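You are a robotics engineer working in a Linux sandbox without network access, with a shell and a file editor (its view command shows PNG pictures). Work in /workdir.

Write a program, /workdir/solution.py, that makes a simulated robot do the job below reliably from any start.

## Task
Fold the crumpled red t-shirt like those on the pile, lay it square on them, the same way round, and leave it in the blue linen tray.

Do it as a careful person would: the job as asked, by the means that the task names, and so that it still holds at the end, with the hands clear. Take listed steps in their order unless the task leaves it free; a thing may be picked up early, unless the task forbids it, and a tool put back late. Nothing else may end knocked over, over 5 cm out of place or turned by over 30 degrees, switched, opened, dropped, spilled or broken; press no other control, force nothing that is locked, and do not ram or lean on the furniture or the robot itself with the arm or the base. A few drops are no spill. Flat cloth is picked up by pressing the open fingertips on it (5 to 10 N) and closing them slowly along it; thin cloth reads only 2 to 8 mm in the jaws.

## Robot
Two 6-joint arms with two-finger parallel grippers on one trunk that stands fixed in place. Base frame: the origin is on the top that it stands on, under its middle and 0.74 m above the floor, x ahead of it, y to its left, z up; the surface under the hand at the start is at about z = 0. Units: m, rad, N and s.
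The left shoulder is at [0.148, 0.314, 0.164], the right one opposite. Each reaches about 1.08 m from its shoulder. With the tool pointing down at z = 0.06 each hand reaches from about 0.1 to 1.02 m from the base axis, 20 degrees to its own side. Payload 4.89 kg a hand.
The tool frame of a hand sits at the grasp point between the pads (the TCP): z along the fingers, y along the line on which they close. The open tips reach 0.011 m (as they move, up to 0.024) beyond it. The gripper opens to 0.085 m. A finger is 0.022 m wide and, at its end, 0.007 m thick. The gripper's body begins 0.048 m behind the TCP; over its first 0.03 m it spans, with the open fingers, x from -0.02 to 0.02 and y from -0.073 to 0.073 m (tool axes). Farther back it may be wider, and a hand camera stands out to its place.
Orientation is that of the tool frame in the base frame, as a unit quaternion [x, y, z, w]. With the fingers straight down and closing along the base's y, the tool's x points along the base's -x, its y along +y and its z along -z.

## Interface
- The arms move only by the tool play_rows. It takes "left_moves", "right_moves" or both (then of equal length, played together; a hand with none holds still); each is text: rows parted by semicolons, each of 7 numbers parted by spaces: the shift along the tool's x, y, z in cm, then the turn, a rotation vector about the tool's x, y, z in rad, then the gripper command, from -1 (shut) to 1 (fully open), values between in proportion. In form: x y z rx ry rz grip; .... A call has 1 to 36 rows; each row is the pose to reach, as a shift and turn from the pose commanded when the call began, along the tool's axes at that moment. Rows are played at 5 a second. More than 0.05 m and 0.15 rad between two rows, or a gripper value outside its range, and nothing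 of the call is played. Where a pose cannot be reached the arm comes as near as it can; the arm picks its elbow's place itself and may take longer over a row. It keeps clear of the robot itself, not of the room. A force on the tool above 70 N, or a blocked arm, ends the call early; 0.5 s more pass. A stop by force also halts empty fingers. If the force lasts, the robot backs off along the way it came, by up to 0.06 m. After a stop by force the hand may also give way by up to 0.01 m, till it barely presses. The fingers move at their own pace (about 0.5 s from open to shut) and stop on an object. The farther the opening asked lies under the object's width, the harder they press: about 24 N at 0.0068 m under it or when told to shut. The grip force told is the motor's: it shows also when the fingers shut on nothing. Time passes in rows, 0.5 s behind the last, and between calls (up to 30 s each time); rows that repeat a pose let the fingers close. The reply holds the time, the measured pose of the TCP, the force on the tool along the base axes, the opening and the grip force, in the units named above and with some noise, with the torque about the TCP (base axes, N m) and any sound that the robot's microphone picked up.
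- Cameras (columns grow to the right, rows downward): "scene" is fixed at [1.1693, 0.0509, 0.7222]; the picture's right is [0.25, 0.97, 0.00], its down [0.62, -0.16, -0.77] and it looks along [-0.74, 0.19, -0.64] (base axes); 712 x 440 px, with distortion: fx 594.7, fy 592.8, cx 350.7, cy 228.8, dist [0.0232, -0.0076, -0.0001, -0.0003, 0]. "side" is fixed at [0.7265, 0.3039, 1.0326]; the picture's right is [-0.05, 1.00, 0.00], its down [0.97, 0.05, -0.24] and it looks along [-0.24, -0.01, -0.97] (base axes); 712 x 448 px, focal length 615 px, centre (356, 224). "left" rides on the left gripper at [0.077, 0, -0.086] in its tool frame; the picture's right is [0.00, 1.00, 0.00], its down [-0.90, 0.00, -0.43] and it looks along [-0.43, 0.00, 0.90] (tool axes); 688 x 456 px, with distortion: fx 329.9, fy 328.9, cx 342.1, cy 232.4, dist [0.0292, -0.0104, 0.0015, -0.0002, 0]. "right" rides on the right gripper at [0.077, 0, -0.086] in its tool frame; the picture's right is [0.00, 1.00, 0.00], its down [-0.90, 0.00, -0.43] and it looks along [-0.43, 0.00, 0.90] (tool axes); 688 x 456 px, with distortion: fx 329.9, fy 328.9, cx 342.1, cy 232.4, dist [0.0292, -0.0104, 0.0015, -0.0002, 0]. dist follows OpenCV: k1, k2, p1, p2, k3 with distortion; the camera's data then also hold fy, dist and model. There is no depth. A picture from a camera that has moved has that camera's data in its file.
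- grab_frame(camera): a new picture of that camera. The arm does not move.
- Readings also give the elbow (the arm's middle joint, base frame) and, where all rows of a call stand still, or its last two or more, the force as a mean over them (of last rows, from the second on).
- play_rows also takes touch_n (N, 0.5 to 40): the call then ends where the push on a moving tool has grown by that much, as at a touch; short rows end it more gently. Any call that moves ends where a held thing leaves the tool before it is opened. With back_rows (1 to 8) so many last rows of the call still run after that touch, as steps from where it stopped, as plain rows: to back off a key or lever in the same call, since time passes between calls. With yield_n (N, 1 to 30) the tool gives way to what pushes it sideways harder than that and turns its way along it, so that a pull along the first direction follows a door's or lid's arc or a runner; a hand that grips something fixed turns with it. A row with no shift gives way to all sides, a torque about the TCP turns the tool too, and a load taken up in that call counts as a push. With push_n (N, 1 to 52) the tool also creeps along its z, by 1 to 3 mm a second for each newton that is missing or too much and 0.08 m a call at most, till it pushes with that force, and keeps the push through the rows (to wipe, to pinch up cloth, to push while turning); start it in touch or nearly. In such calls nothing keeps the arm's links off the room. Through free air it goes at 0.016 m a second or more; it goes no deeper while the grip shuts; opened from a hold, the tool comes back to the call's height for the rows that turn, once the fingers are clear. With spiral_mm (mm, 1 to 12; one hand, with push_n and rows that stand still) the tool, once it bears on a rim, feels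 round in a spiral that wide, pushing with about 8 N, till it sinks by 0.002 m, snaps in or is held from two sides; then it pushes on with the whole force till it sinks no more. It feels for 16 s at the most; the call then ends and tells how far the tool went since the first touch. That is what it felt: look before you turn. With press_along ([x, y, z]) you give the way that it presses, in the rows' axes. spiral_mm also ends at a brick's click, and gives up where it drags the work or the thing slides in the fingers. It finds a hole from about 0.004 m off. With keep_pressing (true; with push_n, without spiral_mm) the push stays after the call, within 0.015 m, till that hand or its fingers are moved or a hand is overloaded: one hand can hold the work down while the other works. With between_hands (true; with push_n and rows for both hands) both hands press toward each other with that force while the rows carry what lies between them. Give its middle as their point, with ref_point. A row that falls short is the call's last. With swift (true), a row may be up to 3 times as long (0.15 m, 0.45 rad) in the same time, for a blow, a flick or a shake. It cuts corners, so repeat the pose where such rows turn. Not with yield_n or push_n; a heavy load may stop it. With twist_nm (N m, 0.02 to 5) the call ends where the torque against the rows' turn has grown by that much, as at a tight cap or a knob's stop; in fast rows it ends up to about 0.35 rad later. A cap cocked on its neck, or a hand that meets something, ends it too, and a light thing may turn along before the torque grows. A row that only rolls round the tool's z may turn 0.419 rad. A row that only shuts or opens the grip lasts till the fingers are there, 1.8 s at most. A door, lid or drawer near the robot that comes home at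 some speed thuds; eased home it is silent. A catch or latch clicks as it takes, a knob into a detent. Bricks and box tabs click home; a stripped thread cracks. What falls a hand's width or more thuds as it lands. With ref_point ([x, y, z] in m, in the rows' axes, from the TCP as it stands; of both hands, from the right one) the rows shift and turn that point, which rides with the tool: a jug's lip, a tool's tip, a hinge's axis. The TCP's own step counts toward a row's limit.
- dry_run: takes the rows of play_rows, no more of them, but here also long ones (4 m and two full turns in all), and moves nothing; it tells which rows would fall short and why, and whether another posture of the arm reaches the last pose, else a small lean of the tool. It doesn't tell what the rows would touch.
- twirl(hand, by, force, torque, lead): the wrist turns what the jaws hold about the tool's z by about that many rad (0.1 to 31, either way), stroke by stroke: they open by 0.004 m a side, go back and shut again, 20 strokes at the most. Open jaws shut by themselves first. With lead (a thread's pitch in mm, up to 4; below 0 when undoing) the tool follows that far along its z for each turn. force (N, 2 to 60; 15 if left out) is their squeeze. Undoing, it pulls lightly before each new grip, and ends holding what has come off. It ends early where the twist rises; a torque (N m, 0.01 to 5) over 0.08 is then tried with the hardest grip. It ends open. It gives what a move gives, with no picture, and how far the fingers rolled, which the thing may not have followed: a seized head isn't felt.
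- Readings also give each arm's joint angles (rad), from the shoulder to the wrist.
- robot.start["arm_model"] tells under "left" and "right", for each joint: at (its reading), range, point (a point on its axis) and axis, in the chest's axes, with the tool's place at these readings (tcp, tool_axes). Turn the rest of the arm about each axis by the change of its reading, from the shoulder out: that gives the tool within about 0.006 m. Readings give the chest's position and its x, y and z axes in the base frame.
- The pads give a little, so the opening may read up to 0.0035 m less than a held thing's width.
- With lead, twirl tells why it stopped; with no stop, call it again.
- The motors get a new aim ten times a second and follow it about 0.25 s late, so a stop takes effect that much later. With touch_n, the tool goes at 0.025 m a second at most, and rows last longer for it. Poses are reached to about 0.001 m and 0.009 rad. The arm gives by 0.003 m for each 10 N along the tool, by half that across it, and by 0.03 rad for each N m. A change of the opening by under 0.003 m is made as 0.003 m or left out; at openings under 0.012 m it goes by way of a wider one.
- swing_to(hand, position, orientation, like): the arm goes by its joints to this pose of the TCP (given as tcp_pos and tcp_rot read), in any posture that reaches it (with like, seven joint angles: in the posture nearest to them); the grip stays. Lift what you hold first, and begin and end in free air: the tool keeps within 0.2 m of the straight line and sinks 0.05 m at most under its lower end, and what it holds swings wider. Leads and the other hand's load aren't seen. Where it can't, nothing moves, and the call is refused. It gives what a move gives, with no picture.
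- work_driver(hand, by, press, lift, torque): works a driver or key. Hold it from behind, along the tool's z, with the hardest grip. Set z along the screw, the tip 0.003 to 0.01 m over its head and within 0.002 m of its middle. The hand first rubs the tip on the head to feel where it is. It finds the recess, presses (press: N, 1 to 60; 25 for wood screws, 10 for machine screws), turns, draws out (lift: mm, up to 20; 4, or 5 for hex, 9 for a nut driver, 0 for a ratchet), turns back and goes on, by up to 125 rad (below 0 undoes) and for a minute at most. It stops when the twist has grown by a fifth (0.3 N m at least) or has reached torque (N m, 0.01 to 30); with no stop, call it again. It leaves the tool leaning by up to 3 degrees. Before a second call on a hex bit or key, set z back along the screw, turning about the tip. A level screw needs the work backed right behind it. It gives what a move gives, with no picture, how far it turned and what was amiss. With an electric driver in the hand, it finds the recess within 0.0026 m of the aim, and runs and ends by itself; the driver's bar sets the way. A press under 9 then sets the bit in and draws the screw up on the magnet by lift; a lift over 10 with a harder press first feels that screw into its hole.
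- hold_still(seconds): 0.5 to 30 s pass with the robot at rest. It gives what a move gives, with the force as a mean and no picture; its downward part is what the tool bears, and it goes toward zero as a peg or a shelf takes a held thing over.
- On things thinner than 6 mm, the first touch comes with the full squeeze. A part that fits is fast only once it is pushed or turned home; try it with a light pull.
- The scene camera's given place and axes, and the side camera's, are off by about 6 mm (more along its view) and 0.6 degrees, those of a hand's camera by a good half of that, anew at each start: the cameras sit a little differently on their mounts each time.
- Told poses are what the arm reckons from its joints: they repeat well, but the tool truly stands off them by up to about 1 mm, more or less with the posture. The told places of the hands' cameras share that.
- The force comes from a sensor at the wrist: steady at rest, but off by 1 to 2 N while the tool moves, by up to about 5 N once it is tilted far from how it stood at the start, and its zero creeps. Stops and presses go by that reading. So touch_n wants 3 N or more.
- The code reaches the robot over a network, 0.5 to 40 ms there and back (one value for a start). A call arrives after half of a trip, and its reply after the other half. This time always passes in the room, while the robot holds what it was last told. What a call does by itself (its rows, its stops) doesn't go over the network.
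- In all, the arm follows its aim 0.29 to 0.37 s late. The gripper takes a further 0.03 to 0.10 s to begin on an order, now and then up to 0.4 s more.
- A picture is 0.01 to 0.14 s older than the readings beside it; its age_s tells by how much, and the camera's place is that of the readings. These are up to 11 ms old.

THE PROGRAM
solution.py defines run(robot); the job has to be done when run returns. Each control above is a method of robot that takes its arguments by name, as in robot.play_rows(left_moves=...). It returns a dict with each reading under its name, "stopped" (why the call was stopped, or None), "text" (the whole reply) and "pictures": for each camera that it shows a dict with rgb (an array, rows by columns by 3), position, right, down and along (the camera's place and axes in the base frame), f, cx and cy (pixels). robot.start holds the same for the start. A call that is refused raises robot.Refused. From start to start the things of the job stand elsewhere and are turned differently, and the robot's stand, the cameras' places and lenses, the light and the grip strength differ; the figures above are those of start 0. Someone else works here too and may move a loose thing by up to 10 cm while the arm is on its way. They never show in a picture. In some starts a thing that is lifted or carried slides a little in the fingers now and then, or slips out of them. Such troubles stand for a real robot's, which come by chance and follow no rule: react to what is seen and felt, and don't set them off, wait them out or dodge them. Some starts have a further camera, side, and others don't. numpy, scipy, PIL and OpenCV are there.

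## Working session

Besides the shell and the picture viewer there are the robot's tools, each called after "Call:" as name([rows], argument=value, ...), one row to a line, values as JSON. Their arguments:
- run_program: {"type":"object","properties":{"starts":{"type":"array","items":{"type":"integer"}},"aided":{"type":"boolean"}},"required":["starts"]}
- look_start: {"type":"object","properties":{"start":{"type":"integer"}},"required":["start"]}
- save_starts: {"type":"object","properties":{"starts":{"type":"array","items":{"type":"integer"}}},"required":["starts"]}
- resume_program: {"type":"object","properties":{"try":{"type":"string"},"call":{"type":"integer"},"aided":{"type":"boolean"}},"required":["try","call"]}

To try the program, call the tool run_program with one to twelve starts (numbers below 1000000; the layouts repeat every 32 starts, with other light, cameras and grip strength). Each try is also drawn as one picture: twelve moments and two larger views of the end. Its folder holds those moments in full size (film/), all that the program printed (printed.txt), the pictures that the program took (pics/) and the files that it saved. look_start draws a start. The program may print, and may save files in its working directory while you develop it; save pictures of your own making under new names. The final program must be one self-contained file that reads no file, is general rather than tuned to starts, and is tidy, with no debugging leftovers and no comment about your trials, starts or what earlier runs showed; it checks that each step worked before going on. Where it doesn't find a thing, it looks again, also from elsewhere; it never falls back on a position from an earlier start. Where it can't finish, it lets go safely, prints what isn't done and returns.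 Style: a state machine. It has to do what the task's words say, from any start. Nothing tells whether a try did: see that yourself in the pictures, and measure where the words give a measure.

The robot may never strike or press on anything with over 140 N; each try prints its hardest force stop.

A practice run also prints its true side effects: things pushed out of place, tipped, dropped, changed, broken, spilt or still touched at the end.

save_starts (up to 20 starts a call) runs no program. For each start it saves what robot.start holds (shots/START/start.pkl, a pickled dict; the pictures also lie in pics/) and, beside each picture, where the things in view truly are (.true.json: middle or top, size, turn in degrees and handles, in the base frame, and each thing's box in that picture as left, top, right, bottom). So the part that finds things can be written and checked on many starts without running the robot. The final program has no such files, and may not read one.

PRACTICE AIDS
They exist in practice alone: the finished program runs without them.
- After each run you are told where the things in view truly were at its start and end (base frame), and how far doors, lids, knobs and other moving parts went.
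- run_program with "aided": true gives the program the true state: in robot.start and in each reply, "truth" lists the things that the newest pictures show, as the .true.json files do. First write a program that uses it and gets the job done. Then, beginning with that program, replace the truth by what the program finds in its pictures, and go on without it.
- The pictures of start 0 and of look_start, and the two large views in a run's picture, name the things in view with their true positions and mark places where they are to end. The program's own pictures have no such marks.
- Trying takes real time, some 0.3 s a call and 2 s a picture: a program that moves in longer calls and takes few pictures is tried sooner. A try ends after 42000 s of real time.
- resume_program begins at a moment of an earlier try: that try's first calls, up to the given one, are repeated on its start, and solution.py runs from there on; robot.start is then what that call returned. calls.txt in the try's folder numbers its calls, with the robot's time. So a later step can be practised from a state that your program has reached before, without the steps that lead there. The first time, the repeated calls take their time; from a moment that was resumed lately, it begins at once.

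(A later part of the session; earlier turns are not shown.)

```bash
cd /workdir; wc -l src/*.py; cat src/a_arms.py
```

```text
  461 src/a_arms.py
  399 src/b_eyes.py
  883 src/c_job.py
  123 src/dev.py
 1866 total
"""Fold the crumpled red t-shirt and lay it square on the pile in the linen tray.

The shirt is spread by holding it at two corners and drawing it over the table until it lies flat
on its face. One side is folded in and the hem is brought up to the shoulders. Lifted by the folded
side, it is then let down on the pile in a zigzag that tucks the other side under. Every state
begins with a look, and whatever goes wrong leads back to spreading.
"""
import copy
import itertools
import math
from collections import namedtuple
from functools import partial

import cv2
import numpy as np
from scipy.optimize import minimize
from scipy.spatial.transform import Rotation

PI = math.pi


class Trouble(Exception):
    """A step did not do what it should."""


class Unseen(Trouble):
    """A thing is not in the pictures."""


class NoWay(Trouble):
    """The arms cannot make a move."""


# ---------------------------------------------------------------- plane geometry

def unit(angle):
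    return np.stack([np.cos(angle), np.sin(angle)], -1)


def bearing(vector):
    return np.arctan2(vector[..., 1], vector[..., 0])


def length(vector):
    return np.linalg.norm(vector, axis=-1)


def wrap(angle, middle=0.0):
    return (angle - middle + PI) % (2 * PI) - PI + middle


class Frame:
    """A place and heading on the table, or an array of them."""

    def __init__(self, origin, angle):
        self.origin, self.angle = np.asarray(origin, float), angle
        self.x, self.y = unit(angle), unit(angle + PI / 2)

    def world(self, points):
        points = np.asarray(points, float)
        return self.origin + points[..., :1] * self.x + points[..., 1:2] * self.y

    def local(self, points):
        offset = np.asarray(points, float)[..., :2] - self.origin
        return np.stack([(offset * self.x).sum(-1), (offset * self.y).sum(-1)], -1)

    def moved(self, shift):
        return Frame(self.world(shift), self.angle)


def outside_box(points, half):
    """Signed distance from a box that is centred on the origin."""
    excess = np.abs(points) - half
    return length(np.maximum(excess, 0)) + np.minimum(excess.max(-1), 0)


# ---------------------------------------------------------------- the things of the job

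TRAY_HALF = np.array([0.195, 0.16])
TRAY_RIM = 0.009
PILE_HALF = np.array([0.186, 0.143])
PILE_TOP = 0.043
COUNTER_TOP, CLUTTER_TOP = 0.125, 0.4


def off_robot(points):
    """How far points on the table are from the feet of the robot's mast and arms."""
    return np.min([length(points) - 0.05] + [length(points - base[:2]) - 0.08 for base in BASES.values()], 0)


class Room:
    """What the arms have to keep clear of. The tray's x points away from the collars."""

    def __init__(self, cameras):
        self.cameras = np.array(cameras).reshape(-1, 3)
        self.table = self.table_half = self.tray = None
        self.slack = 0.0

    def for_pushing(self):
        """The same room for a hand that has to touch the tray and come close to the counter."""
        room = copy.copy(self)
        room.tray, room.slack = None, 0.035
        return room

    def on_table(self, points):
        return -outside_box(self.table.local(points), self.table_half)

    def off_tray(self, points):
        return outside_box(self.tray.local(points), TRAY_HALF)

    def off_counter(self, points):
        """How far points are from the table's left edge, where a counter adjoins."""
        return self.table_half[1] - self.table.local(points)[..., 1]

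    def free(self, points):
        """How far points lie inside the bare part of the table."""
        return np.min([self.on_table(points), self.off_tray(points), off_robot(points)], 0)

    def clearance(self, centres, radii):
        x, y, z = np.moveaxis(centres, -1, 0)
        gaps = [z, np.hypot(x + 0.1 * z, y) - 0.045]
        gaps += [length(centres - camera) - 0.07 for camera in self.cameras]
        if self.tray is not None:
            gaps.append(np.hypot(np.maximum(self.off_tray(centres) + 0.012, 0), np.maximum(z - PILE_TOP, 0)))
        if self.table is not None:
            beside = self.off_counter(centres)
            gaps += [np.maximum(beside + self.slack, z - COUNTER_TOP), np.maximum(beside + 0.08, z - CLUTTER_TOP)]
        return np.min(gaps, 0) - radii


# ---------------------------------------------------------------- the arms

HANDS = ("left", "right")
OTHER = {"left": "right", "right": "left"}
BASES = {"left": np.array([0.06, 0.42, 0.164]), "right": np.array([0.06, -0.42, 0.164])}
UP = np.array([0.0, 0.0, 1.0])
DOWN = Rotation.from_quat([0, 1, 0, 0])
FINGERTIP = 0.022
OPEN, WIDE, AJAR, NARROW, SHUT = 1.0, 0.4, 0.0, -0.45, -1.0

# A pose is the fingertips' place, the hand's heading, its lean along and across that, and the grip.
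YAW, PITCH, ROLL, GRIP = 3, 4, 5, 6
ANY_LEAN = np.array([lean for lean in itertools.product(np.arange(-4, 5) * 0.3, repeat=2)
                     if math.hypot(*lean) < 1.3])
BOTH_TIPS_DOWN = np.array([(pitch, 0.0) for pitch in np.arange(-5, 6) * 0.2])

# An aim that rests has its lowest fingertip at the point's height, however the hand leans.
Aim = namedtuple("Aim", "point yaw grip leans rests", defaults=[ANY_LEAN, False])
Step = namedtuple("Step", "speed aims pause", defaults=[0.0])
Leg = namedtuple("Leg", "poses seconds")

GRIPPER = np.array([[0, 0, -0.07], [0, 0.045, -0.05], [0, -0.045, -0.05], [0.077, 0, -0.09],
                    [0, 0.02, -0.005], [0, -0.02, -0.005]])
RADII = np.repeat([0.075, 0.06, 0.065, 0.048, 0.046, 0.035, 0.028, 0.016], [2, 6, 2, 10, 6, 1, 3, 2])
MOVING = slice(5, -2)


def attitude(poses):
    zero = np.zeros(len(poses))
    turn = Rotation.from_rotvec(np.c_[zero, zero, poses[:, YAW]])
    return turn * Rotation.from_rotvec(np.c_[poses[:, ROLL], -poses[:, PITCH], zero]) * DOWN


def fingertips(poses):
    """The two outer corners at the end of each finger, for each pose."""
    half = 0.007 + 0.02125 * (poses[:, GRIP] + 1)
    ahead = np.interp(poses[:, GRIP], [-1, 0, 0.4, 0.65, 1], [0.024, 0.022, 0.0186, 0.0158, 0.011]) - FINGERTIP
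    corners = np.stack([np.c_[x + 0 * half, y * half, ahead] for y in (1, -1) for x in (0.011, -0.011)], 1)
    return poses[:, None, :3] + corners @ attitude(poses).as_matrix().transpose(0, 2, 1)


def aimed(aim):
    """The poses that serve an aim, one for each of its leans."""
    count = len(aim.leans)
    poses = np.c_[np.tile([*aim.point, aim.yaw], (count, 1)), aim.leans, np.full(count, aim.grip)]
    if aim.rests:
        poses[:, 2] += aim.point[2] - fingertips(poses)[..., 2].min(1)
    return poses


def arm_shape(hand, poses):
    """Centres of the spheres that cover the arm, and its leeway at each of its limits (1 is ample)."""
    axes = attitude(poses).as_matrix()
    along, base, inward = axes[:, :, 2], BASES[hand], 1 if hand == "right" else -1
    tcp = poses[:, :3] - FINGERTIP * along - base
    wrist = tcp - 0.242 * along
    radius = np.maximum(length(wrist[:, :2]), 0.134)
    azimuth = bearing(wrist) - inward * np.arcsin(0.1333 / radius)
    ahead = np.c_[unit(azimuth), 0 * azimuth]
    normal = np.cross(UP, ahead)
    link = np.cross(along, normal)
    spread = length(link)
    link /= spread[:, None] + 1e-9
    offset = inward * normal
    forearm = wrist - 0.0997 * link - 0.1333 * offset
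    span = length(forearm)
    bend = np.arccos(np.clip((span ** 2 - 0.425 ** 2 - 0.3922 ** 2) / (2 * 0.425 * 0.3922), -1, 1))
    lift = (np.arctan2((forearm * ahead).sum(1), forearm[:, 2])
            - np.arctan2(0.3922 * np.sin(bend), 0.425 + 0.3922 * np.cos(bend)))
    elbow = 0.425 * (np.sin(lift)[:, None] * ahead + np.cos(lift)[:, None] * UP)
    roll = wrap(np.arctan2((axes[:, :, 1] * link).sum(1), -(axes[:, :, 0] * link).sum(1)), azimuth - poses[:, YAW])
    links = [(0 * offset - 0.1 * UP, 0 * offset, 2), (0.138 * offset, elbow + 0.138 * offset, 6),
             (elbow + 0.07 * offset, elbow, 2), (0.85 * elbow + 0.15 * forearm, forearm, 7),
             (forearm + 0.045 * offset, forearm + 0.133 * offset, 3), (wrist - 0.05 * link, wrist, 2),
             (wrist + 0.04 * along, wrist + 0.15 * along, 4)]
    centres = [np.linspace(start, end, count, axis=1) for start, end, count in links]
    centres.append(tcp[:, None] + GRIPPER @ axes.transpose(0, 2, 1))
    centres = np.concatenate(centres, 1)
    itself = length(centres[:, -10:, None] - centres[:, None, :6]) - RADII[-10:, None] - RADII[:6]
    leeway = [(0.808 - span) / 0.04, (span - 0.2) / 0.06, (radius - 0.235) / 0.04, (spread - 0.3) / 0.2,
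              (2.9 - np.abs(roll)) / 0.4, (itself.min((1, 2)) - 0.03) / 0.04]
    return centres + base, np.stack(leeway, 1)


def arm_gaps(left, right):
    """The least gap between every one of some shapes of the left arm and of the right one."""
    a, b = (shapes.reshape(-1, 3).astype(np.float32) for shapes in (left, right))
    distance = np.sqrt(np.maximum((a * a).sum(1)[:, None] + (b * b).sum(1) - 2 * a @ b.T, 0))
    distance = distance.reshape(len(left), len(RADII), len(right), len(RADII))
    return ((distance - RADII.astype(np.float32)).min(3) - RADII[:, None]).min(1)


def strain(leeway):
    return np.where(leeway < 0, np.inf, 2 * np.clip(1 - leeway, 0, 1) ** 2)


def cheapest(costs, changes):
    """Dynamic programming over a chain of choices; changes holds one matrix for each axis of a cost."""
    totals = [costs[0]]
    for cost, change in zip(costs[1:], changes):
        total = totals[-1]
        for matrix in change:
            total = (total[..., None] + matrix.reshape(len(matrix), *[1] * (total.ndim - 1), -1)).min(0)
        totals.append(total + cost)
    picks = [np.unravel_index(totals[-1].argmin(), totals[-1].shape)]
    for total, change in zip(totals[-2::-1], changes[::-1]):
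        total = total + sum(np.ix_(*[matrix[:, k] for matrix, k in zip(change, picks[-1])]))
        picks.append(np.unravel_index(total.argmin(), total.shape))
    return totals[-1].min(), picks[::-1]


class Course:
    """The leans open to one hand along a chain of aims."""

    def __init__(self, hand, aims, room, extra):
        poses = [aimed(aim) for aim in aims]
        stacked = np.vstack(poses)
        shapes, leeway = arm_shape(hand, stacked)
        gap = room.clearance(shapes[:, MOVING], RADII[MOVING]).min(1)
        cost = strain(leeway).sum(1) + 0.3 * strain(gap / 0.015) + 0.5 * length(stacked[:, PITCH:GRIP]) ** 2
        cost[0] = extra
        cuts = np.cumsum([len(p) for p in poses])[:-1]
        keep = [np.isfinite(c) for c in np.split(cost, cuts)]
        self.cost = np.inf
        if all(k.any() for k in keep):
            self.poses, self.shapes, self.costs = ([part[k] for part, k in zip(np.split(whole, cuts), keep)]
                                                   for whole in (stacked, shapes, cost))
            self.changes = [0.25 * length(a[:, None, PITCH:GRIP] - b[:, PITCH:GRIP]) ** 2
                            / (length(a[0, :3] - b[0, :3]) + 0.003) for a, b in zip(self.poses, self.poses[1:])]
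            self.cost = cheapest(self.costs, [[c] for c in self.changes])[0]


class Arms:
    """Plans and plays moves of both hands."""

    def __init__(self, robot, room):
        self.robot, self.room = robot, room
        self.pose, self.holding = {}, set()
        self.read(robot.start)

    def read(self, reply):
        self.reply = reply
        for hand in HANDS:
            turn = Rotation.from_quat(reply[hand + "_tcp_rot"])
            point = np.array(reply[hand + "_tcp_pos"]) + turn.apply(FINGERTIP * UP)
            _, _, z, w = (turn * DOWN.inv()).as_quat()
            last = self.pose.get(hand, [0, 0, 0, bearing(point - BASES[hand]), 0, 0, OPEN])
            yaw = wrap(2 * math.atan2(z, w), last[YAW])
            roll, pitch, _ = (Rotation.from_rotvec(-yaw * UP) * turn * DOWN.inv()).as_rotvec()
            self.pose[hand] = np.array([*point, yaw, -pitch, roll, last[GRIP]])

    def point(self, hand):
        return self.pose[hand][:3].copy()

    def gap(self, hand):
        return self.reply[hand + "_finger_gap"]

    def lowest(self, hand):
        return fingertips(self.pose[hand][None])[0, :, 2].min()

    def backward(self, hand, distance):
        return attitude(self.pose[hand][None]).apply(-distance * UP)[0]

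    def here(self, hand, shift=(0, 0, 0), grip=None):
        pose = self.pose[hand]
        return Aim(pose[:3] + shift, pose[YAW], pose[GRIP] if grip is None else grip, pose[None, PITCH:GRIP])

    def plan(self, *legs, twists=(0.0,), period=PI, loose=(), room=None):
        """Chooses the leans for legs of steps and returns the cost and the legs to follow.

        A hand that holds nothing, or is named as loose, may have one of the twists and any number of
        periods added to its yaws. The others keep the twist that they have toward their first aim.
        """
        steps = [step for leg in legs for step in leg]
        ends = {}
        for hand in HANDS:
            pose = self.pose[hand]
            ends[hand] = [Aim(pose[:3], pose[YAW], pose[GRIP], pose[None, PITCH:GRIP])]
            for step in steps:
                ends[hand].append(step.aims.get(hand, ends[hand][-1]))
        counts = [max(math.ceil(max(length(np.subtract(aims[k + 1].point, aims[k].point)) / 0.14,
                                    3 if k == 0 else abs(aims[k + 1].yaw - aims[k].yaw) / 0.6, 1))
                      for aims in ends.values()) for k in range(len(steps))]
        bound = self.holding - set(loose)
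        options = [self.courses(hand, ends[hand], counts, twists, period, hand in bound, room or self.room)
                   for hand in HANDS]
        best = (np.inf,)
        for left, right in sorted(itertools.product(*options), key=lambda pair: pair[0].cost + pair[1].cost)[:12]:
            if left.cost + right.cost > best[0] - 1:
                break
            costs = [a[:, None] + b + 2 * strain((arm_gaps(p, q) - 0.01) / 0.05) if k else a[:, None] + b
                     for k, (a, b, p, q) in enumerate(zip(left.costs, right.costs, left.shapes, right.shapes))]
            cost, picks = cheapest(costs, list(zip(left.changes, right.changes)))
            if cost < best[0]:
                best = cost, np.array([[p[i], q[j]] for p, q, (i, j) in zip(left.poses, right.poses, picks)])
        if len(best) == 1:
            raise NoWay("the arms cannot make the move")
        return best[0], self.timed(best[1], legs, counts)

    @staticmethod
    def courses(hand, ends, counts, twists, period, bound, room):
        moved = [aim is not ends[0] for aim in ends]
        if not any(moved):
            turns = [(0.0, 0.0)]
        else:
            first = ends[moved.index(True)]
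            if bound:
                turns = [(ends[0].yaw - first.yaw, 0.0)]
            else:
                middle = bearing(np.asarray(first.point) - BASES[hand])
                turns = [(twist + k * period, 2 * abs(twist) + 0.3 * abs(first.yaw + twist + k * period - ends[0].yaw))
                         for twist in twists for k in range(-4, 5)
                         if abs(first.yaw + twist + k * period - middle) < 3.2]
        found = []
        for turn, extra in turns:
            turned = [aim._replace(yaw=aim.yaw + turn, leans=aim.leans * (-1) ** round(turn / PI)) if flag else aim
                      for aim, flag in zip(ends, moved)]
            chain = turned[:1]
            for a, b, count in zip(turned, turned[1:], counts):
                far = length(np.subtract(a.point, b.point)) > 0.06 or abs(a.yaw - b.yaw) > 0.3
                for share in np.arange(1, count) / count:
                    point, yaw = (np.multiply(p, 1 - share) + np.multiply(q, share) for p, q in zip(a[:2], b[:2]))
                    chain.append(Aim(point, yaw, b.grip, np.vstack([ANY_LEAN] * int(far) + [a.leans[:1], b.leans])))
                chain.append(b)
            found.append(Course(hand, chain, room, extra))
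        return [course for course in found if course.cost < np.inf]

    @staticmethod
    def timed(nodes, legs, counts):
        done, counts, result = 0, iter(counts), []
        for leg in legs:
            poses, seconds = [nodes[done]], [0.0]
            for step in leg:
                for _ in range(next(counts)):
                    done += 1
                    change = nodes[done] - poses[-1]
                    turn = length(change[:, YAW:GRIP]).max()
                    seconds.append(max(length(change[:, :3]).max() / step.speed, turn / 1.4, 0.01))
                    poses.append(nodes[done])
                if step.pause:
                    poses.append(poses[-1])
                    seconds.append(step.pause)
            result.append(Leg(np.array(poses), np.cumsum(seconds)))
        return result

    def follow(self, leg, **options):
        count = math.ceil(leg.seconds[-1] / 0.2)
        times = np.arange(1, count + 1) / count * leg.seconds[-1]
        nodes = np.array([[self.pose[hand] for hand in HANDS], *leg.poses[1:]]).reshape(len(leg.poses), -1)
        rows = np.array([np.interp(times, leg.seconds, column) for column in nodes.T]).T.reshape(count, 2, -1)
        shapes = [arm_shape(hand, rows[:, k])[0] for k, hand in enumerate(HANDS)]
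        if np.diag(arm_gaps(*shapes)).min() < -0.005:
            raise NoWay("the arms would meet")
        for first in range(0, count, 36):
            stopped = self.play({hand: rows[first:first + 36, k] for k, hand in enumerate(HANDS)}, **options)
            if stopped:
                return stopped
        if max(length(self.point(hand) - rows[-1, k, :3]) for k, hand in enumerate(HANDS)) > 0.02:
            raise Trouble("an arm fell short")
        return None

    def go(self, *steps, **options):
        self.follow(self.plan(steps, **options)[1][0])

    def play(self, rows, **options):
        """Plays rows of poses for some hands; returns why a touch ended them, if one did."""
        for hand, poses in rows.items():
            poses = np.vstack([self.pose[hand], poses])
            turns = attitude(poses)
            tcp = poses[:, :3] - turns.apply(FINGERTIP * UP)
            back = turns[0].inv()
            table = np.c_[100 * back.apply(tcp - tcp[0]), (back * turns).as_rotvec(), poses[:, GRIP].clip(-1, 1)]
            options[hand + "_moves"] = "; ".join(" ".join(f"{v:.4f}" for v in row) for row in table[1:])
            if length(np.diff(tcp, axis=0)).max() > 0.049 or (turns[:-1].inv() * turns[1:]).magnitude().max() > 0.145:
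                options["swift"] = True
        try:
            reply = self.robot.play_rows(**options)
        except self.robot.Refused as refusal:
            raise NoWay(f"a move was refused: {refusal}") from refusal
        for hand, poses in rows.items():
            self.pose[hand] = poses[-1]
        self.read(reply)
        lost = {hand for hand in self.holding if self.gap(hand) < 0.0012}
        self.holding -= lost
        if lost:
            raise Trouble("the cloth slipped out of the " + " and the ".join(sorted(lost)) + " hand")
        if reply["stopped"] and ("touch_n" not in options or "limit" in reply["stopped"]):
            raise Trouble(reply["stopped"])
        return reply["stopped"]

    def still(self, hands, grips, rises=0.0):
        """Rows that work the fingers and at most draw the hands back a little."""
        rows = {hand: np.tile(self.pose[hand], (len(grips), 1)) for hand in hands}
        for hand, poses in rows.items():
            poses[:, GRIP] = grips
            poses[:, :3] += np.outer(rises, self.backward(hand, 1))
        return rows

    def closing(self, hand, press):
        """Rows that shut a resting hand while its lowest fingertip goes on pressing.

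        Where the fingers stand at different heights, the upper one keeps its place and the lower one sweeps up to it.
        """
        grips = np.r_[np.linspace(self.pose[hand][GRIP], -0.6, 4 + int(self.pose[hand][GRIP] > 0.2) * 2), SHUT, SHUT]
        poses = self.still([hand], grips)[hand]
        tips = fingertips(poses)
        upper = tips[:, tips[0, :, 2].argmax()]
        if np.ptp(tips[0, ::2, 2]) > 0.01:
            poses[:, :2] += upper[0, :2] - upper[:, :2]
            poses[1:-1, GRIP] = grips[:-2]
        lowest = tips[..., 2].min(1)
        poses[:, 2] += lowest[0] - lowest + np.clip(0.0003 * (self.reply[hand + "_force"][2] - press), -0.002, 0.01)
        return poses

    def pinch(self, hands, press=7):
        """Closes fingers that rest on the cloth; those that catch nothing try again, feeling for the pressure."""
        self.play({hand: self.closing(hand, press) for hand in hands})
        for again in (True, False):
            self.holding |= {hand for hand in hands if self.gap(hand) > 0.0014}
            hands = [hand for hand in hands if hand not in self.holding]
            if not hands:
                return
            if again:
                self.play(self.still(hands, [AJAR] * 3, [0.008, 0.008, 0]))
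                self.play(self.still(hands, [AJAR] * 3 + [SHUT]), push_n=7)
        raise Trouble("a pinch caught no cloth")

    def release(self, hands=HANDS, rise=0.11):
        """Opens the fingers and draws them clear."""
        self.holding -= set(hands)
        self.play(self.still(hands, [AJAR] * 5, rise * np.array([0, 0.04, 0.27, 0.64, 1])))
```

```bash
cd /workdir; cat src/b_eyes.py
```

```text
# ---------------------------------------------------------------- seeing

CELL = 0.0025
CORNER = np.array([-0.4, -0.85])
GRID = CORNER + CELL * np.stack(np.meshgrid(np.arange(620), np.arange(760), indexing="ij"), -1).astype(np.float32)
FINGER = np.array([[x, y, z] for x in (-0.017, 0.017)
                   for y, z in [(0.038, 0.016), (0.06, 0.016), (0.03, -0.05), (0.09, -0.025), (0.09, -0.05)]])


def project(picture, points):
    offset = points - np.float32(picture["position"])
    x, y, depth = (offset @ np.float32(picture[axis]) for axis in ("right", "down", "along"))
    x, y = x / np.maximum(depth, 1e-3), y / np.maximum(depth, 1e-3)
    k1, k2, p1, p2, k3 = np.float32(picture.get("dist", [0] * 5))
    r2 = np.minimum(x * x + y * y, 3)
    gain = 1 + r2 * (k1 + r2 * (k2 + r2 * k3))
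    x, y = (x * gain + np.clip(2 * p1 * x * y + p2 * (r2 + 2 * x * x), -0.1, 0.1),
            y * gain + np.clip(2 * p2 * x * y + p1 * (r2 + 2 * y * y), -0.1, 0.1))
    return np.stack([picture["f"] * x + picture["cx"], picture.get("fy", picture["f"]) * y + picture["cy"]], -1), depth


def sample(image, points, blank=0):
    """Values of a map of the table at points."""
    cells = ((np.asarray(points) - CORNER) / CELL).astype(np.float32)
    rows = cells.reshape(-1, cells.shape[-2] if cells.ndim > 1 else 1, 2)
    values = cv2.remap(image.astype(np.float32, copy=False), rows[..., 1], rows[..., 0], cv2.INTER_LINEAR,
                       borderValue=blank)
    return values.reshape(cells.shape[:-1])


def disc(radius):
    size = 2 * round(radius / CELL) + 1
    return cv2.getStructuringElement(cv2.MORPH_ELLIPSE, (size, size))


def morph(mask, operation, radius):
    return cv2.morphologyEx(mask.astype(np.uint8), operation, disc(radius)) > 0


def distance_to(mask):
    return cv2.distanceTransform((~mask).astype(np.uint8), cv2.DIST_L2, 5) * CELL


def signed_distance(outline):
    """A map of how far inside an outline each place is."""
    mask = np.zeros(GRID.shape[:2], np.uint8)
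    cv2.fillPoly(mask, [((outline - CORNER) / CELL)[:, ::-1].round().astype(np.int32)], 1)
    return distance_to(mask == 0) - distance_to(mask > 0)


def largest(mask):
    """The largest patch of a mask, with its holes filled."""
    patch = np.zeros(mask.shape, np.uint8)
    rings, _ = cv2.findContours(mask.astype(np.uint8), cv2.RETR_EXTERNAL, cv2.CHAIN_APPROX_NONE)
    if rings:
        cv2.drawContours(patch, [max(rings, key=cv2.contourArea)], 0, 1, -1)
    return patch > 0


def area(mask):
    return mask.sum() * CELL ** 2


def box(half):
    return np.array([[1, 1], [-1, 1], [-1, -1], [1, -1]]) * half


def inner_points(outline, step):
    """A lattice of points that fills an outline."""
    low, high = outline.min(0), outline.max(0)
    counts = np.ceil((high - low) / step)
    axes = [a + (np.arange(n) + 0.5) / n * (b - a) for a, b, n in zip(low, high, counts)]
    ring = outline.astype(np.float32)
    return np.array([p for p in itertools.product(*axes) if cv2.pointPolygonTest(ring, p, False) > 0])


def rim_points(outline, step):
    """Points all along an outline."""
    return np.vstack([np.linspace(a, b, math.ceil(length(b - a) / step), endpoint=False)
                      for a, b in zip(outline, np.roll(outline, -1, 0))])


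def cover_points(outline):
    return np.vstack([inner_points(outline, 0.07), rim_points(outline, 0.05)])


def fit(points, evidence, guesses, blur=0.006):
    """The frame, at or near one of the guesses, in which the points gather the most evidence."""
    coarse, fine = (cv2.GaussianBlur(evidence.astype(np.float32), (0, 0), width / CELL) for width in (0.02, blur))

    def descend(image, start, reach):
        return minimize(lambda p: -sample(image, Frame(p[:2], p[2]).world(points)).mean(), start, method="Nelder-Mead",
                        options=dict(initial_simplex=start + reach * np.diag([1, 1, 3, 0])[:, :3],
                                     xatol=reach / 30, fatol=1, maxfev=150))

    rough = sorted((descend(coarse, np.r_[g.origin, g.angle], 0.04) for g in guesses), key=lambda r: r.fun)
    best = min((descend(fine, r.x, 0.012) for r in rough[:3]), key=lambda r: r.fun)
    return Frame(best.x[:2], best.x[2])


class View:
    """A hand camera's picture in colours relative to the table's, and the part that the robot leaves clear."""

    def __init__(self, picture, hand, arms):
        self.picture = picture
        rgb = cv2.GaussianBlur(picture["rgb"].astype(np.float32), (0, 0), 0.7)
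        clear = np.ones(rgb.shape[:2], np.uint8)
        for arm in HANDS:
            spheres = arm_shape(arm, arms.pose[arm][None])[0][0][:-10 if arm == hand else None]
            pixels, depth = project(picture, spheres)
            for (u, v), z, radius in zip(pixels, depth, RADII):
                if z > 0.07:
                    stretch = math.hypot(picture["f"], u - picture["cx"], v - picture["cy"])
                    if stretch < 2.2 * picture["f"]:
                        cv2.circle(clear, (int(u), int(v)), int(stretch * (radius + 0.012) / z), 0, -1)
        turn = attitude(arms.pose[hand][None])[0]
        for side in (1, -1):
            corners = arms.point(hand) + turn.apply(FINGER * [1, side, 1] - FINGERTIP * UP)
            cv2.fillConvexPoly(clear, cv2.convexHull(project(picture, corners)[0].astype(np.int32)), 0)
        pixels = rgb[clear > 0][::7]
        low, high = np.percentile(pixels.min(1), [80, 95])
        white = pixels[(pixels.min(1) >= low) & (pixels.min(1) <= high)].mean(0)
        self.layers = np.dstack([rgb / white, clear]).astype(np.float32)

    def from_above(self, height):
        pixels, depth = project(self.picture, np.dstack([GRID, np.full(GRID.shape[:2], height, np.float32)]))
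        layers = cv2.remap(self.layers, pixels.astype(np.float32), None, cv2.INTER_LINEAR)
        return layers[..., :3], (layers[..., 3] > 0.99) & (depth > 0.05)


class Plan:
    """What some views show of a level plane, as maps."""

    def __init__(self, views, height):
        shape = GRID.shape[:2]
        self.seen, self.blue, self.yellow, unlike = (np.zeros(shape, bool) for _ in range(4))
        self.light = np.zeros(shape, np.float32)
        for view in views:
            colour, clear = view.from_above(height)
            r, g, b = np.moveaxis(colour, -1, 0)
            self.seen |= clear
            self.blue |= clear & (b - r > 0.35 * b + 0.03) & (b > 1.2 * g)
            yellow = clear & (r - b > 0.4 * r + 0.1) & (g > 0.68 * r)
            self.yellow |= yellow
            unlike |= clear & ~yellow & (r - (g + b) / 2 < 0.22 * r + 0.015)
            self.light = np.maximum(self.light, colour.min(-1) * clear)
        self.red = morph(self.seen & ~unlike, cv2.MORPH_OPEN, 0.003)
        self.yellow = morph(self.yellow, cv2.MORPH_OPEN, 0.005)


def find_tray(views, last=None):
    """The tray's frame: blue along its rim, red inside and nothing of either around it."""
    plan = Plan(views, TRAY_RIM)
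    rim = plan.blue & (distance_to(plan.red) < 0.04) & (distance_to(plan.light > 0.6) < 0.04)
    patch = largest(morph(rim, cv2.MORPH_DILATE, 0.04)) & rim
    if area(patch) < (0.003 if last is None else 0.0002):
        raise Unseen("the tray is not in sight")
    near = np.minimum(distance_to(patch), distance_to(plan.yellow & (distance_to(patch) < 0.25))) < 0.2
    if last is not None:
        near |= outside_box(last.local(GRID), TRAY_HALF) < 0.02
    pile = plan.red & near
    evidence = 2.0 * (plan.blue | plan.yellow) + 0.3 * pile - (plan.seen & ~plan.blue & ~pile)
    guesses = [Frame(GRID[mask].mean(0), angle) for mask in (patch, pile, plan.yellow & near) if mask.any()
               for angle in np.arange(4) * PI / 4]
    if last is not None:
        guesses = [last] + [guess for guess in guesses if length(guess.origin - last.origin) < 0.13]
    tray = fit(inner_points(box(TRAY_HALF), 0.008), evidence, guesses, 0.004)
    return tray, sample(plan.seen, tray.world(inner_points(box(TRAY_HALF + 0.02), 0.02))).mean()


def tray_strays(views, room):
    """Whether the tray's rim shows beside the place where it was last seen."""
    beside = np.abs(room.off_tray(GRID) - 0.075) < 0.055
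    return area(Plan(views, TRAY_RIM).blue & beside & (room.free(GRID) > 0.01)) > 0.0006


def find_pile(views, tray):
    """The frame of the pile's top shirt, whose x points away from the collar."""
    plan = Plan(views, PILE_TOP)
    top = largest(plan.red & (outside_box(tray.local(GRID), TRAY_HALF) < 0.02))
    points = inner_points(PILE_OUTLINE, 0.006)
    return fit(points, 2.0 * top - plan.seen, [tray, Frame(tray.origin, tray.angle + PI)], 0.004)


def packet_flaws(views, pile):
    """How the shirt on the pile differs from those under it, each as a share of what is allowed."""
    plan = Plan(views, PILE_TOP + 0.012)
    local = pile.local(GRID)
    outside = outside_box(local, PILE_HALF)
    top = largest(morph(plan.red & (outside < 0.06), cv2.MORPH_OPEN, 0.005))
    mark = plan.yellow & top
    if not 0.6 < area(mark) / PRINT_AREA < 1.4:
        return {"print hidden": np.inf}
    along, across = np.abs(local[mark].mean(0) - PILE_PRINT)
    return {"sticking out": outside[top].max() / 0.018, "off the middle": across / 0.02, "too far along": along / 0.03}


def find_table(views, tray):
    """The table's frame and half size, from the straight lines where its pale top ends."""
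    plan = Plan(views, 0.0)
    light = cv2.GaussianBlur(plan.light, (0, 0), 1.5)
    slope = np.dstack(np.gradient(light))
    plain = morph(plan.seen & ~plan.red & ~plan.blue, cv2.MORPH_ERODE, 0.012)
    edge = plain & (length(slope) > 0.022) & (light > 0.5) & (outside_box(tray.local(GRID), TRAY_HALF) > 0.005)
    points, outward, weight = GRID[edge], bearing(-slope[edge]), length(slope[edge])
    pale = GRID[largest(morph(light > 0.65, cv2.MORPH_OPEN, 0.02))]
    best = (-1,)
    for angle in tray.angle + np.arange(-0.3, 0.3, 0.01):
        score, limits = 0, []
        for normal in angle + np.arange(4) * PI / 2:
            facing = np.abs(wrap(outward - normal)) < 0.35
            least = max(tray.origin @ unit(normal) + 0.14, *(base[:2] @ unit(normal) + 0.04 for base in BASES.values()))
            votes, bins = np.histogram(points[facing] @ unit(normal), np.arange(least, 1.2, 0.004),
                                       weights=weight[facing])
            votes = np.convolve(votes, [1, 2, 1], "same")
            score += votes.max()
            limits.append(bins[votes.argmax()] + 0.002 if votes.max() > 15 else None)
        best = max(best, (score, angle, limits))
    _, angle, limits = best
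    far, left, near, right = (limit or np.percentile(pale @ unit(angle + k * PI / 2), 99.5)
                              for k, limit in enumerate(limits))
    return Frame([0, 0], angle).moved([(far - near) / 2, (left - right) / 2]), np.array([far + near, left + right]) / 2


def symmetric(half):
    return np.vstack([half, np.flip(half, 0) * [1, -1]])


# The flat shirt: x from the hem toward the collar, y to the left of that.
HALF_OUTLINE = np.array([(0, 0.233), (0.406, 0.24), (0.387, 0.292), (0.503, 0.375), (0.603, 0.208), (0.65, 0.075),
                         (0.632, 0.03)])
OUTLINE = symmetric(HALF_OUTLINE)
COVER = cover_points(OUTLINE)
INSIDE = signed_distance(OUTLINE)
SHIRT_LENGTH, SHOULDER = OUTLINE[:, 0].max(), 0.625
SIDE_FOLD = PILE_HALF[1]
PILE_OUTLINE = symmetric(np.array([PILE_HALF, (-0.15, 0.143), (-0.186, 0.073), (-0.172, 0.03)]))
# The points to take the shirt by, by kind and side: the place and the way that it faces.
CORNERS = {(kind, side): (place * np.array([1, side]), side * way) for side in (1, -1) for kind, place, way in
           [("hem", HALF_OUTLINE[0], 0.75 * PI), ("sleeve", HALF_OUTLINE[3], 0.435 * PI), ("shoulder", (0.585, 0.238), 0.54)]}
BODY_RIM = np.array([(x, y) for x, y in rim_points(OUTLINE, 0.05) if x < 0.37 or abs(y) < 0.17])
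PRINT, PILE_PRINT, PRINT_AREA = np.array([0.465, 0.0]), np.array([0.012, 0.0]), 0.0028
COLLAR = np.array([0.636, 0.0])
INSET = 0.02
HOLDS = [place - INSET * unit(bearing(place - COVER.mean(0))) for place in rim_points(OUTLINE, 0.035)]


def folded_outline(side, hem):
    """The outline with one side folded in, from the collar to a line across the body."""
    rest = OUTLINE[5:] * [1, side]
    rest[-1, 0] = hem
    return np.vstack([[(hem, side * SIDE_FOLD), (SHOULDER, side * SIDE_FOLD)], rest])


def fallen(outline, side):
    """An outline whose sleeve on one side has fallen over."""
    return outline[side * outline[:, 1] < 0.25]


def grasp_place(corner):
    place, way = CORNERS[corner]
    return place - INSET * unit(way)


class Cloth:
    """The loose shirt as it lies on the table."""

    def __init__(self, views, room):
        plan = Plan(views, 0.006)
        self.bare = (room.on_table(GRID) > 0.005) & (room.off_tray(GRID) > 0.01)
        self.known = plan.seen & self.bare
        red = morph(plan.red & (room.on_table(GRID) > -0.02) & (room.off_tray(GRID) > 0.01), cv2.MORPH_CLOSE, 0.003)
        self.mask = largest(red)
        self.area = area(self.mask)
        if self.area < 0.004:
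            raise Unseen("the shirt is not in sight")
        self.print = plan.yellow & self.mask
        self.face_up = area(self.print) > 0.001
        self.lettered = area(morph(self.mask, cv2.MORPH_ERODE, 0.04) & ~plan.red & (plan.light > 0.45)) > 0.00015
        self.centre = GRID[self.mask].mean(0)
        self.clear = self.known & ~self.mask
        self.hidden = area(morph(self.mask, cv2.MORPH_DILATE, 0.01) & self.bare & ~plan.seen)
        rim = self.mask & ~morph(self.mask, cv2.MORPH_ERODE, CELL) & (distance_to(self.clear) < 0.006)
        self.rim = GRID[rim].astype(float)
        self.evidence = 1.0 * self.mask - self.clear

    def match(self, outlines, angles):
        """The frame in which one of some outlines covers the cloth best, and their intersection over union."""
        found = []
        for outline in outlines:
            points = inner_points(outline, 0.01)
            middle = points.mean(0)
            frame = fit(points - middle, self.evidence, [Frame(self.centre, angle) for angle in angles]).moved(-middle)
            size = cv2.contourArea(outline.astype(np.float32))
            both, bare = (sample(mask, frame.world(points)).mean() * size for mask in (self.mask, self.clear))
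            found.append((frame, both / (area(self.mask & self.known) + bare)))
        return max(found, key=lambda pair: pair[1])

    def align(self, frame, points):
        """The frame near a given one that puts the collar and the sides on the cloth's rim, and how far points are from it."""
        distance = np.abs(distance_to(self.mask) - distance_to(~self.mask))
        middle = PRINT
        frame = fit(BODY_RIM[BODY_RIM[:, 0] > 0.1] - middle, np.exp(-distance / 0.015) * self.known, [frame.moved(middle)], CELL).moved(-middle)
        places = frame.world(points)
        return frame, np.where(sample(self.known, places) > 0.5, sample(distance, places), np.nan)

    def doubled(self, ends):
        """Fits a shirt that is doubled along a line near the ends that it was held by.

        Returns the intersection over union, that line's frame on the flat shirt and on the table, and
        how much of each layer is gathered in pleats along it.
        """
        line = Frame(ends.mean(0), bearing(ends[1] - ends[0]))
        line = Frame(line.origin, line.angle + PI * (line.local(self.centre)[1] < 0))
        points = GRID[::5, ::5][(self.mask | self.clear & (distance_to(self.mask) < 0.2))[::5, ::5]]
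        mask = sample(self.mask, points) > 0.5

        def frames(held, change):
            return (Frame(held.world([0, change[0]]), held.angle + change[1]),
                    Frame(line.world(change[2:4]), line.angle + change[4]), abs(change[5]))

        def misfit(change, held):
            held, fold, pleats = frames(held, change)
            local = fold.local(points)
            depth = np.maximum(*(sample(INSIDE, held.world((local + [0, pleats]) * [1, flip]), -1) for flip in (1, -1)))
            cover = np.clip(0.5 + np.minimum(depth, local[:, 1]) / 0.03, 0, 1)
            return (3 * np.sum((change * [1, 0.3, 1, 0.5, 0.3, 0.7]) ** 2)
                    - cover[mask].sum() / (mask.sum() + cover[~mask].sum()))

        start, span = np.array([0, 0, 0, -0.02, 0, 0.05]), min(length(ends[1] - ends[0]), 0.75)
        holds = [Frame((p + q) / 2, bearing(q - p)) for p, q in itertools.permutations(HOLDS, 2)
                 if p[1] > 0 and abs(length(q - p) - span) < 0.035]
        simplex = start + np.diag([0.03, 0.08, 0.03, 0.03, 0.08, 0.04, 0])[:, :6]
        fits = [(minimize(misfit, start, (held,), "Nelder-Mead", options=dict(initial_simplex=simplex, maxfev=170)), held)
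                for held in sorted(holds, key=lambda held: misfit(start, held))[:8]]
        if not fits:
            return 0, None, None, 0
        best, held = min(fits, key=lambda pair: pair[0].fun)
        return (-best.fun, *frames(held, best.x))

    def as_laid(self, ends):
        """Places for the fingers on the corners that lie open after the shirt was laid down doubled."""
        likeness, held, fold, pleats = self.doubled(ends)
        if likeness < 0.72:
            return {}
        mirror = int(np.sign(held.local(PRINT)[1]))
        grasps = {}
        for (kind, side), (place, way) in CORNERS.items():
            x, y = held.local(place)
            point = fold.world([x, max(abs(y) - pleats, 0)])
            if abs(y) > pleats + 0.05 and sample(INSIDE, held.world([x, -y]), -1) < -0.02:
                grasps[kind, side * mirror] = self.grasp_near(point, fold.angle + np.sign(y) * (way - held.angle), 0.09)
            elif length(ends - point).min() < 0.1:
                end = ends[length(ends - point).argmin()]
                grasps[kind, side * mirror] = self.grasp_near(end, bearing(end - ends.mean(0)), 0.09)
        return grasps

    def grasp_near(self, place, way, radius=0.06):
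        """A place for the fingers just inside the cloth's point that sticks out that way near a place."""
        near = self.rim[length(self.rim - place) < radius]
        if not len(near):
            return None
        tip = near[((near - place) @ unit(way) - 0.25 * length(near - place)).argmax()]
        inward = GRID[self.mask & (length(GRID - tip) < 0.04)].mean(0) - tip
        return tip + INSET * inward / length(inward)

    def tips(self):
        """Points of the outline with the way that they point, those that stick out the most first."""
        core = morph(self.mask, cv2.MORPH_OPEN, 0.0225)
        height = sample(distance_to(core if core.any() else self.mask) * (distance_to(self.print) > 0.06), self.rim)
        found = []
        for k in np.argsort(-height):
            if all(length(self.rim[k] - place) > 0.06 for place, _ in found):
                inward = GRID[self.mask & (length(GRID - self.rim[k]) < 0.04)].mean(0) - self.rim[k]
                found.append((self.rim[k], bearing(-inward)))
            if len(found) == 6:
                break
        return found

    def edge(self, frame, start, way):
        """How far the cloth goes from a point of a frame along a direction of it, over a strip some centimetres wide."""
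        along = np.arange(0, 0.5, CELL / 2)
        across = np.array([-way[1], way[0]]) * np.linspace(-0.015, 0.015, 5)[:, None, None]
        inside = sample(self.mask, frame.world(np.add(start, along[:, None] * way + across))) > 0.5
        return np.median(along[inside.argmin(1)])

    def straightened(self, frame, side):
        """The frame, turned about the collar, in which one side of the flat shirt is as far out as it should be."""
        excess = self.edge(frame, (0.3, 0), (0, side)) - HALF_OUTLINE[0, 1]
        return Frame(frame.world(COLLAR), frame.angle - side * math.atan2(excess, COLLAR[0] - 0.3)).moved(-COLLAR)

    def squared(self, frame, side, stations):
        """The frame, near a given one, that fits the crease of a folded side and the collar's top."""
        slope, width = np.polyfit(stations, [self.edge(frame, (x, 0), (0, side)) for x in stations], 1)
        frame = Frame(frame.world([0, side * (width - SIDE_FOLD)]), frame.angle + side * math.atan(slope))
        top = 0.55 + max(self.edge(frame, (0.55, y), (1, 0)) for y in (0.08, 0.06, -0.06, -0.08))
        return frame.moved([top - SHIRT_LENGTH, 0])
```

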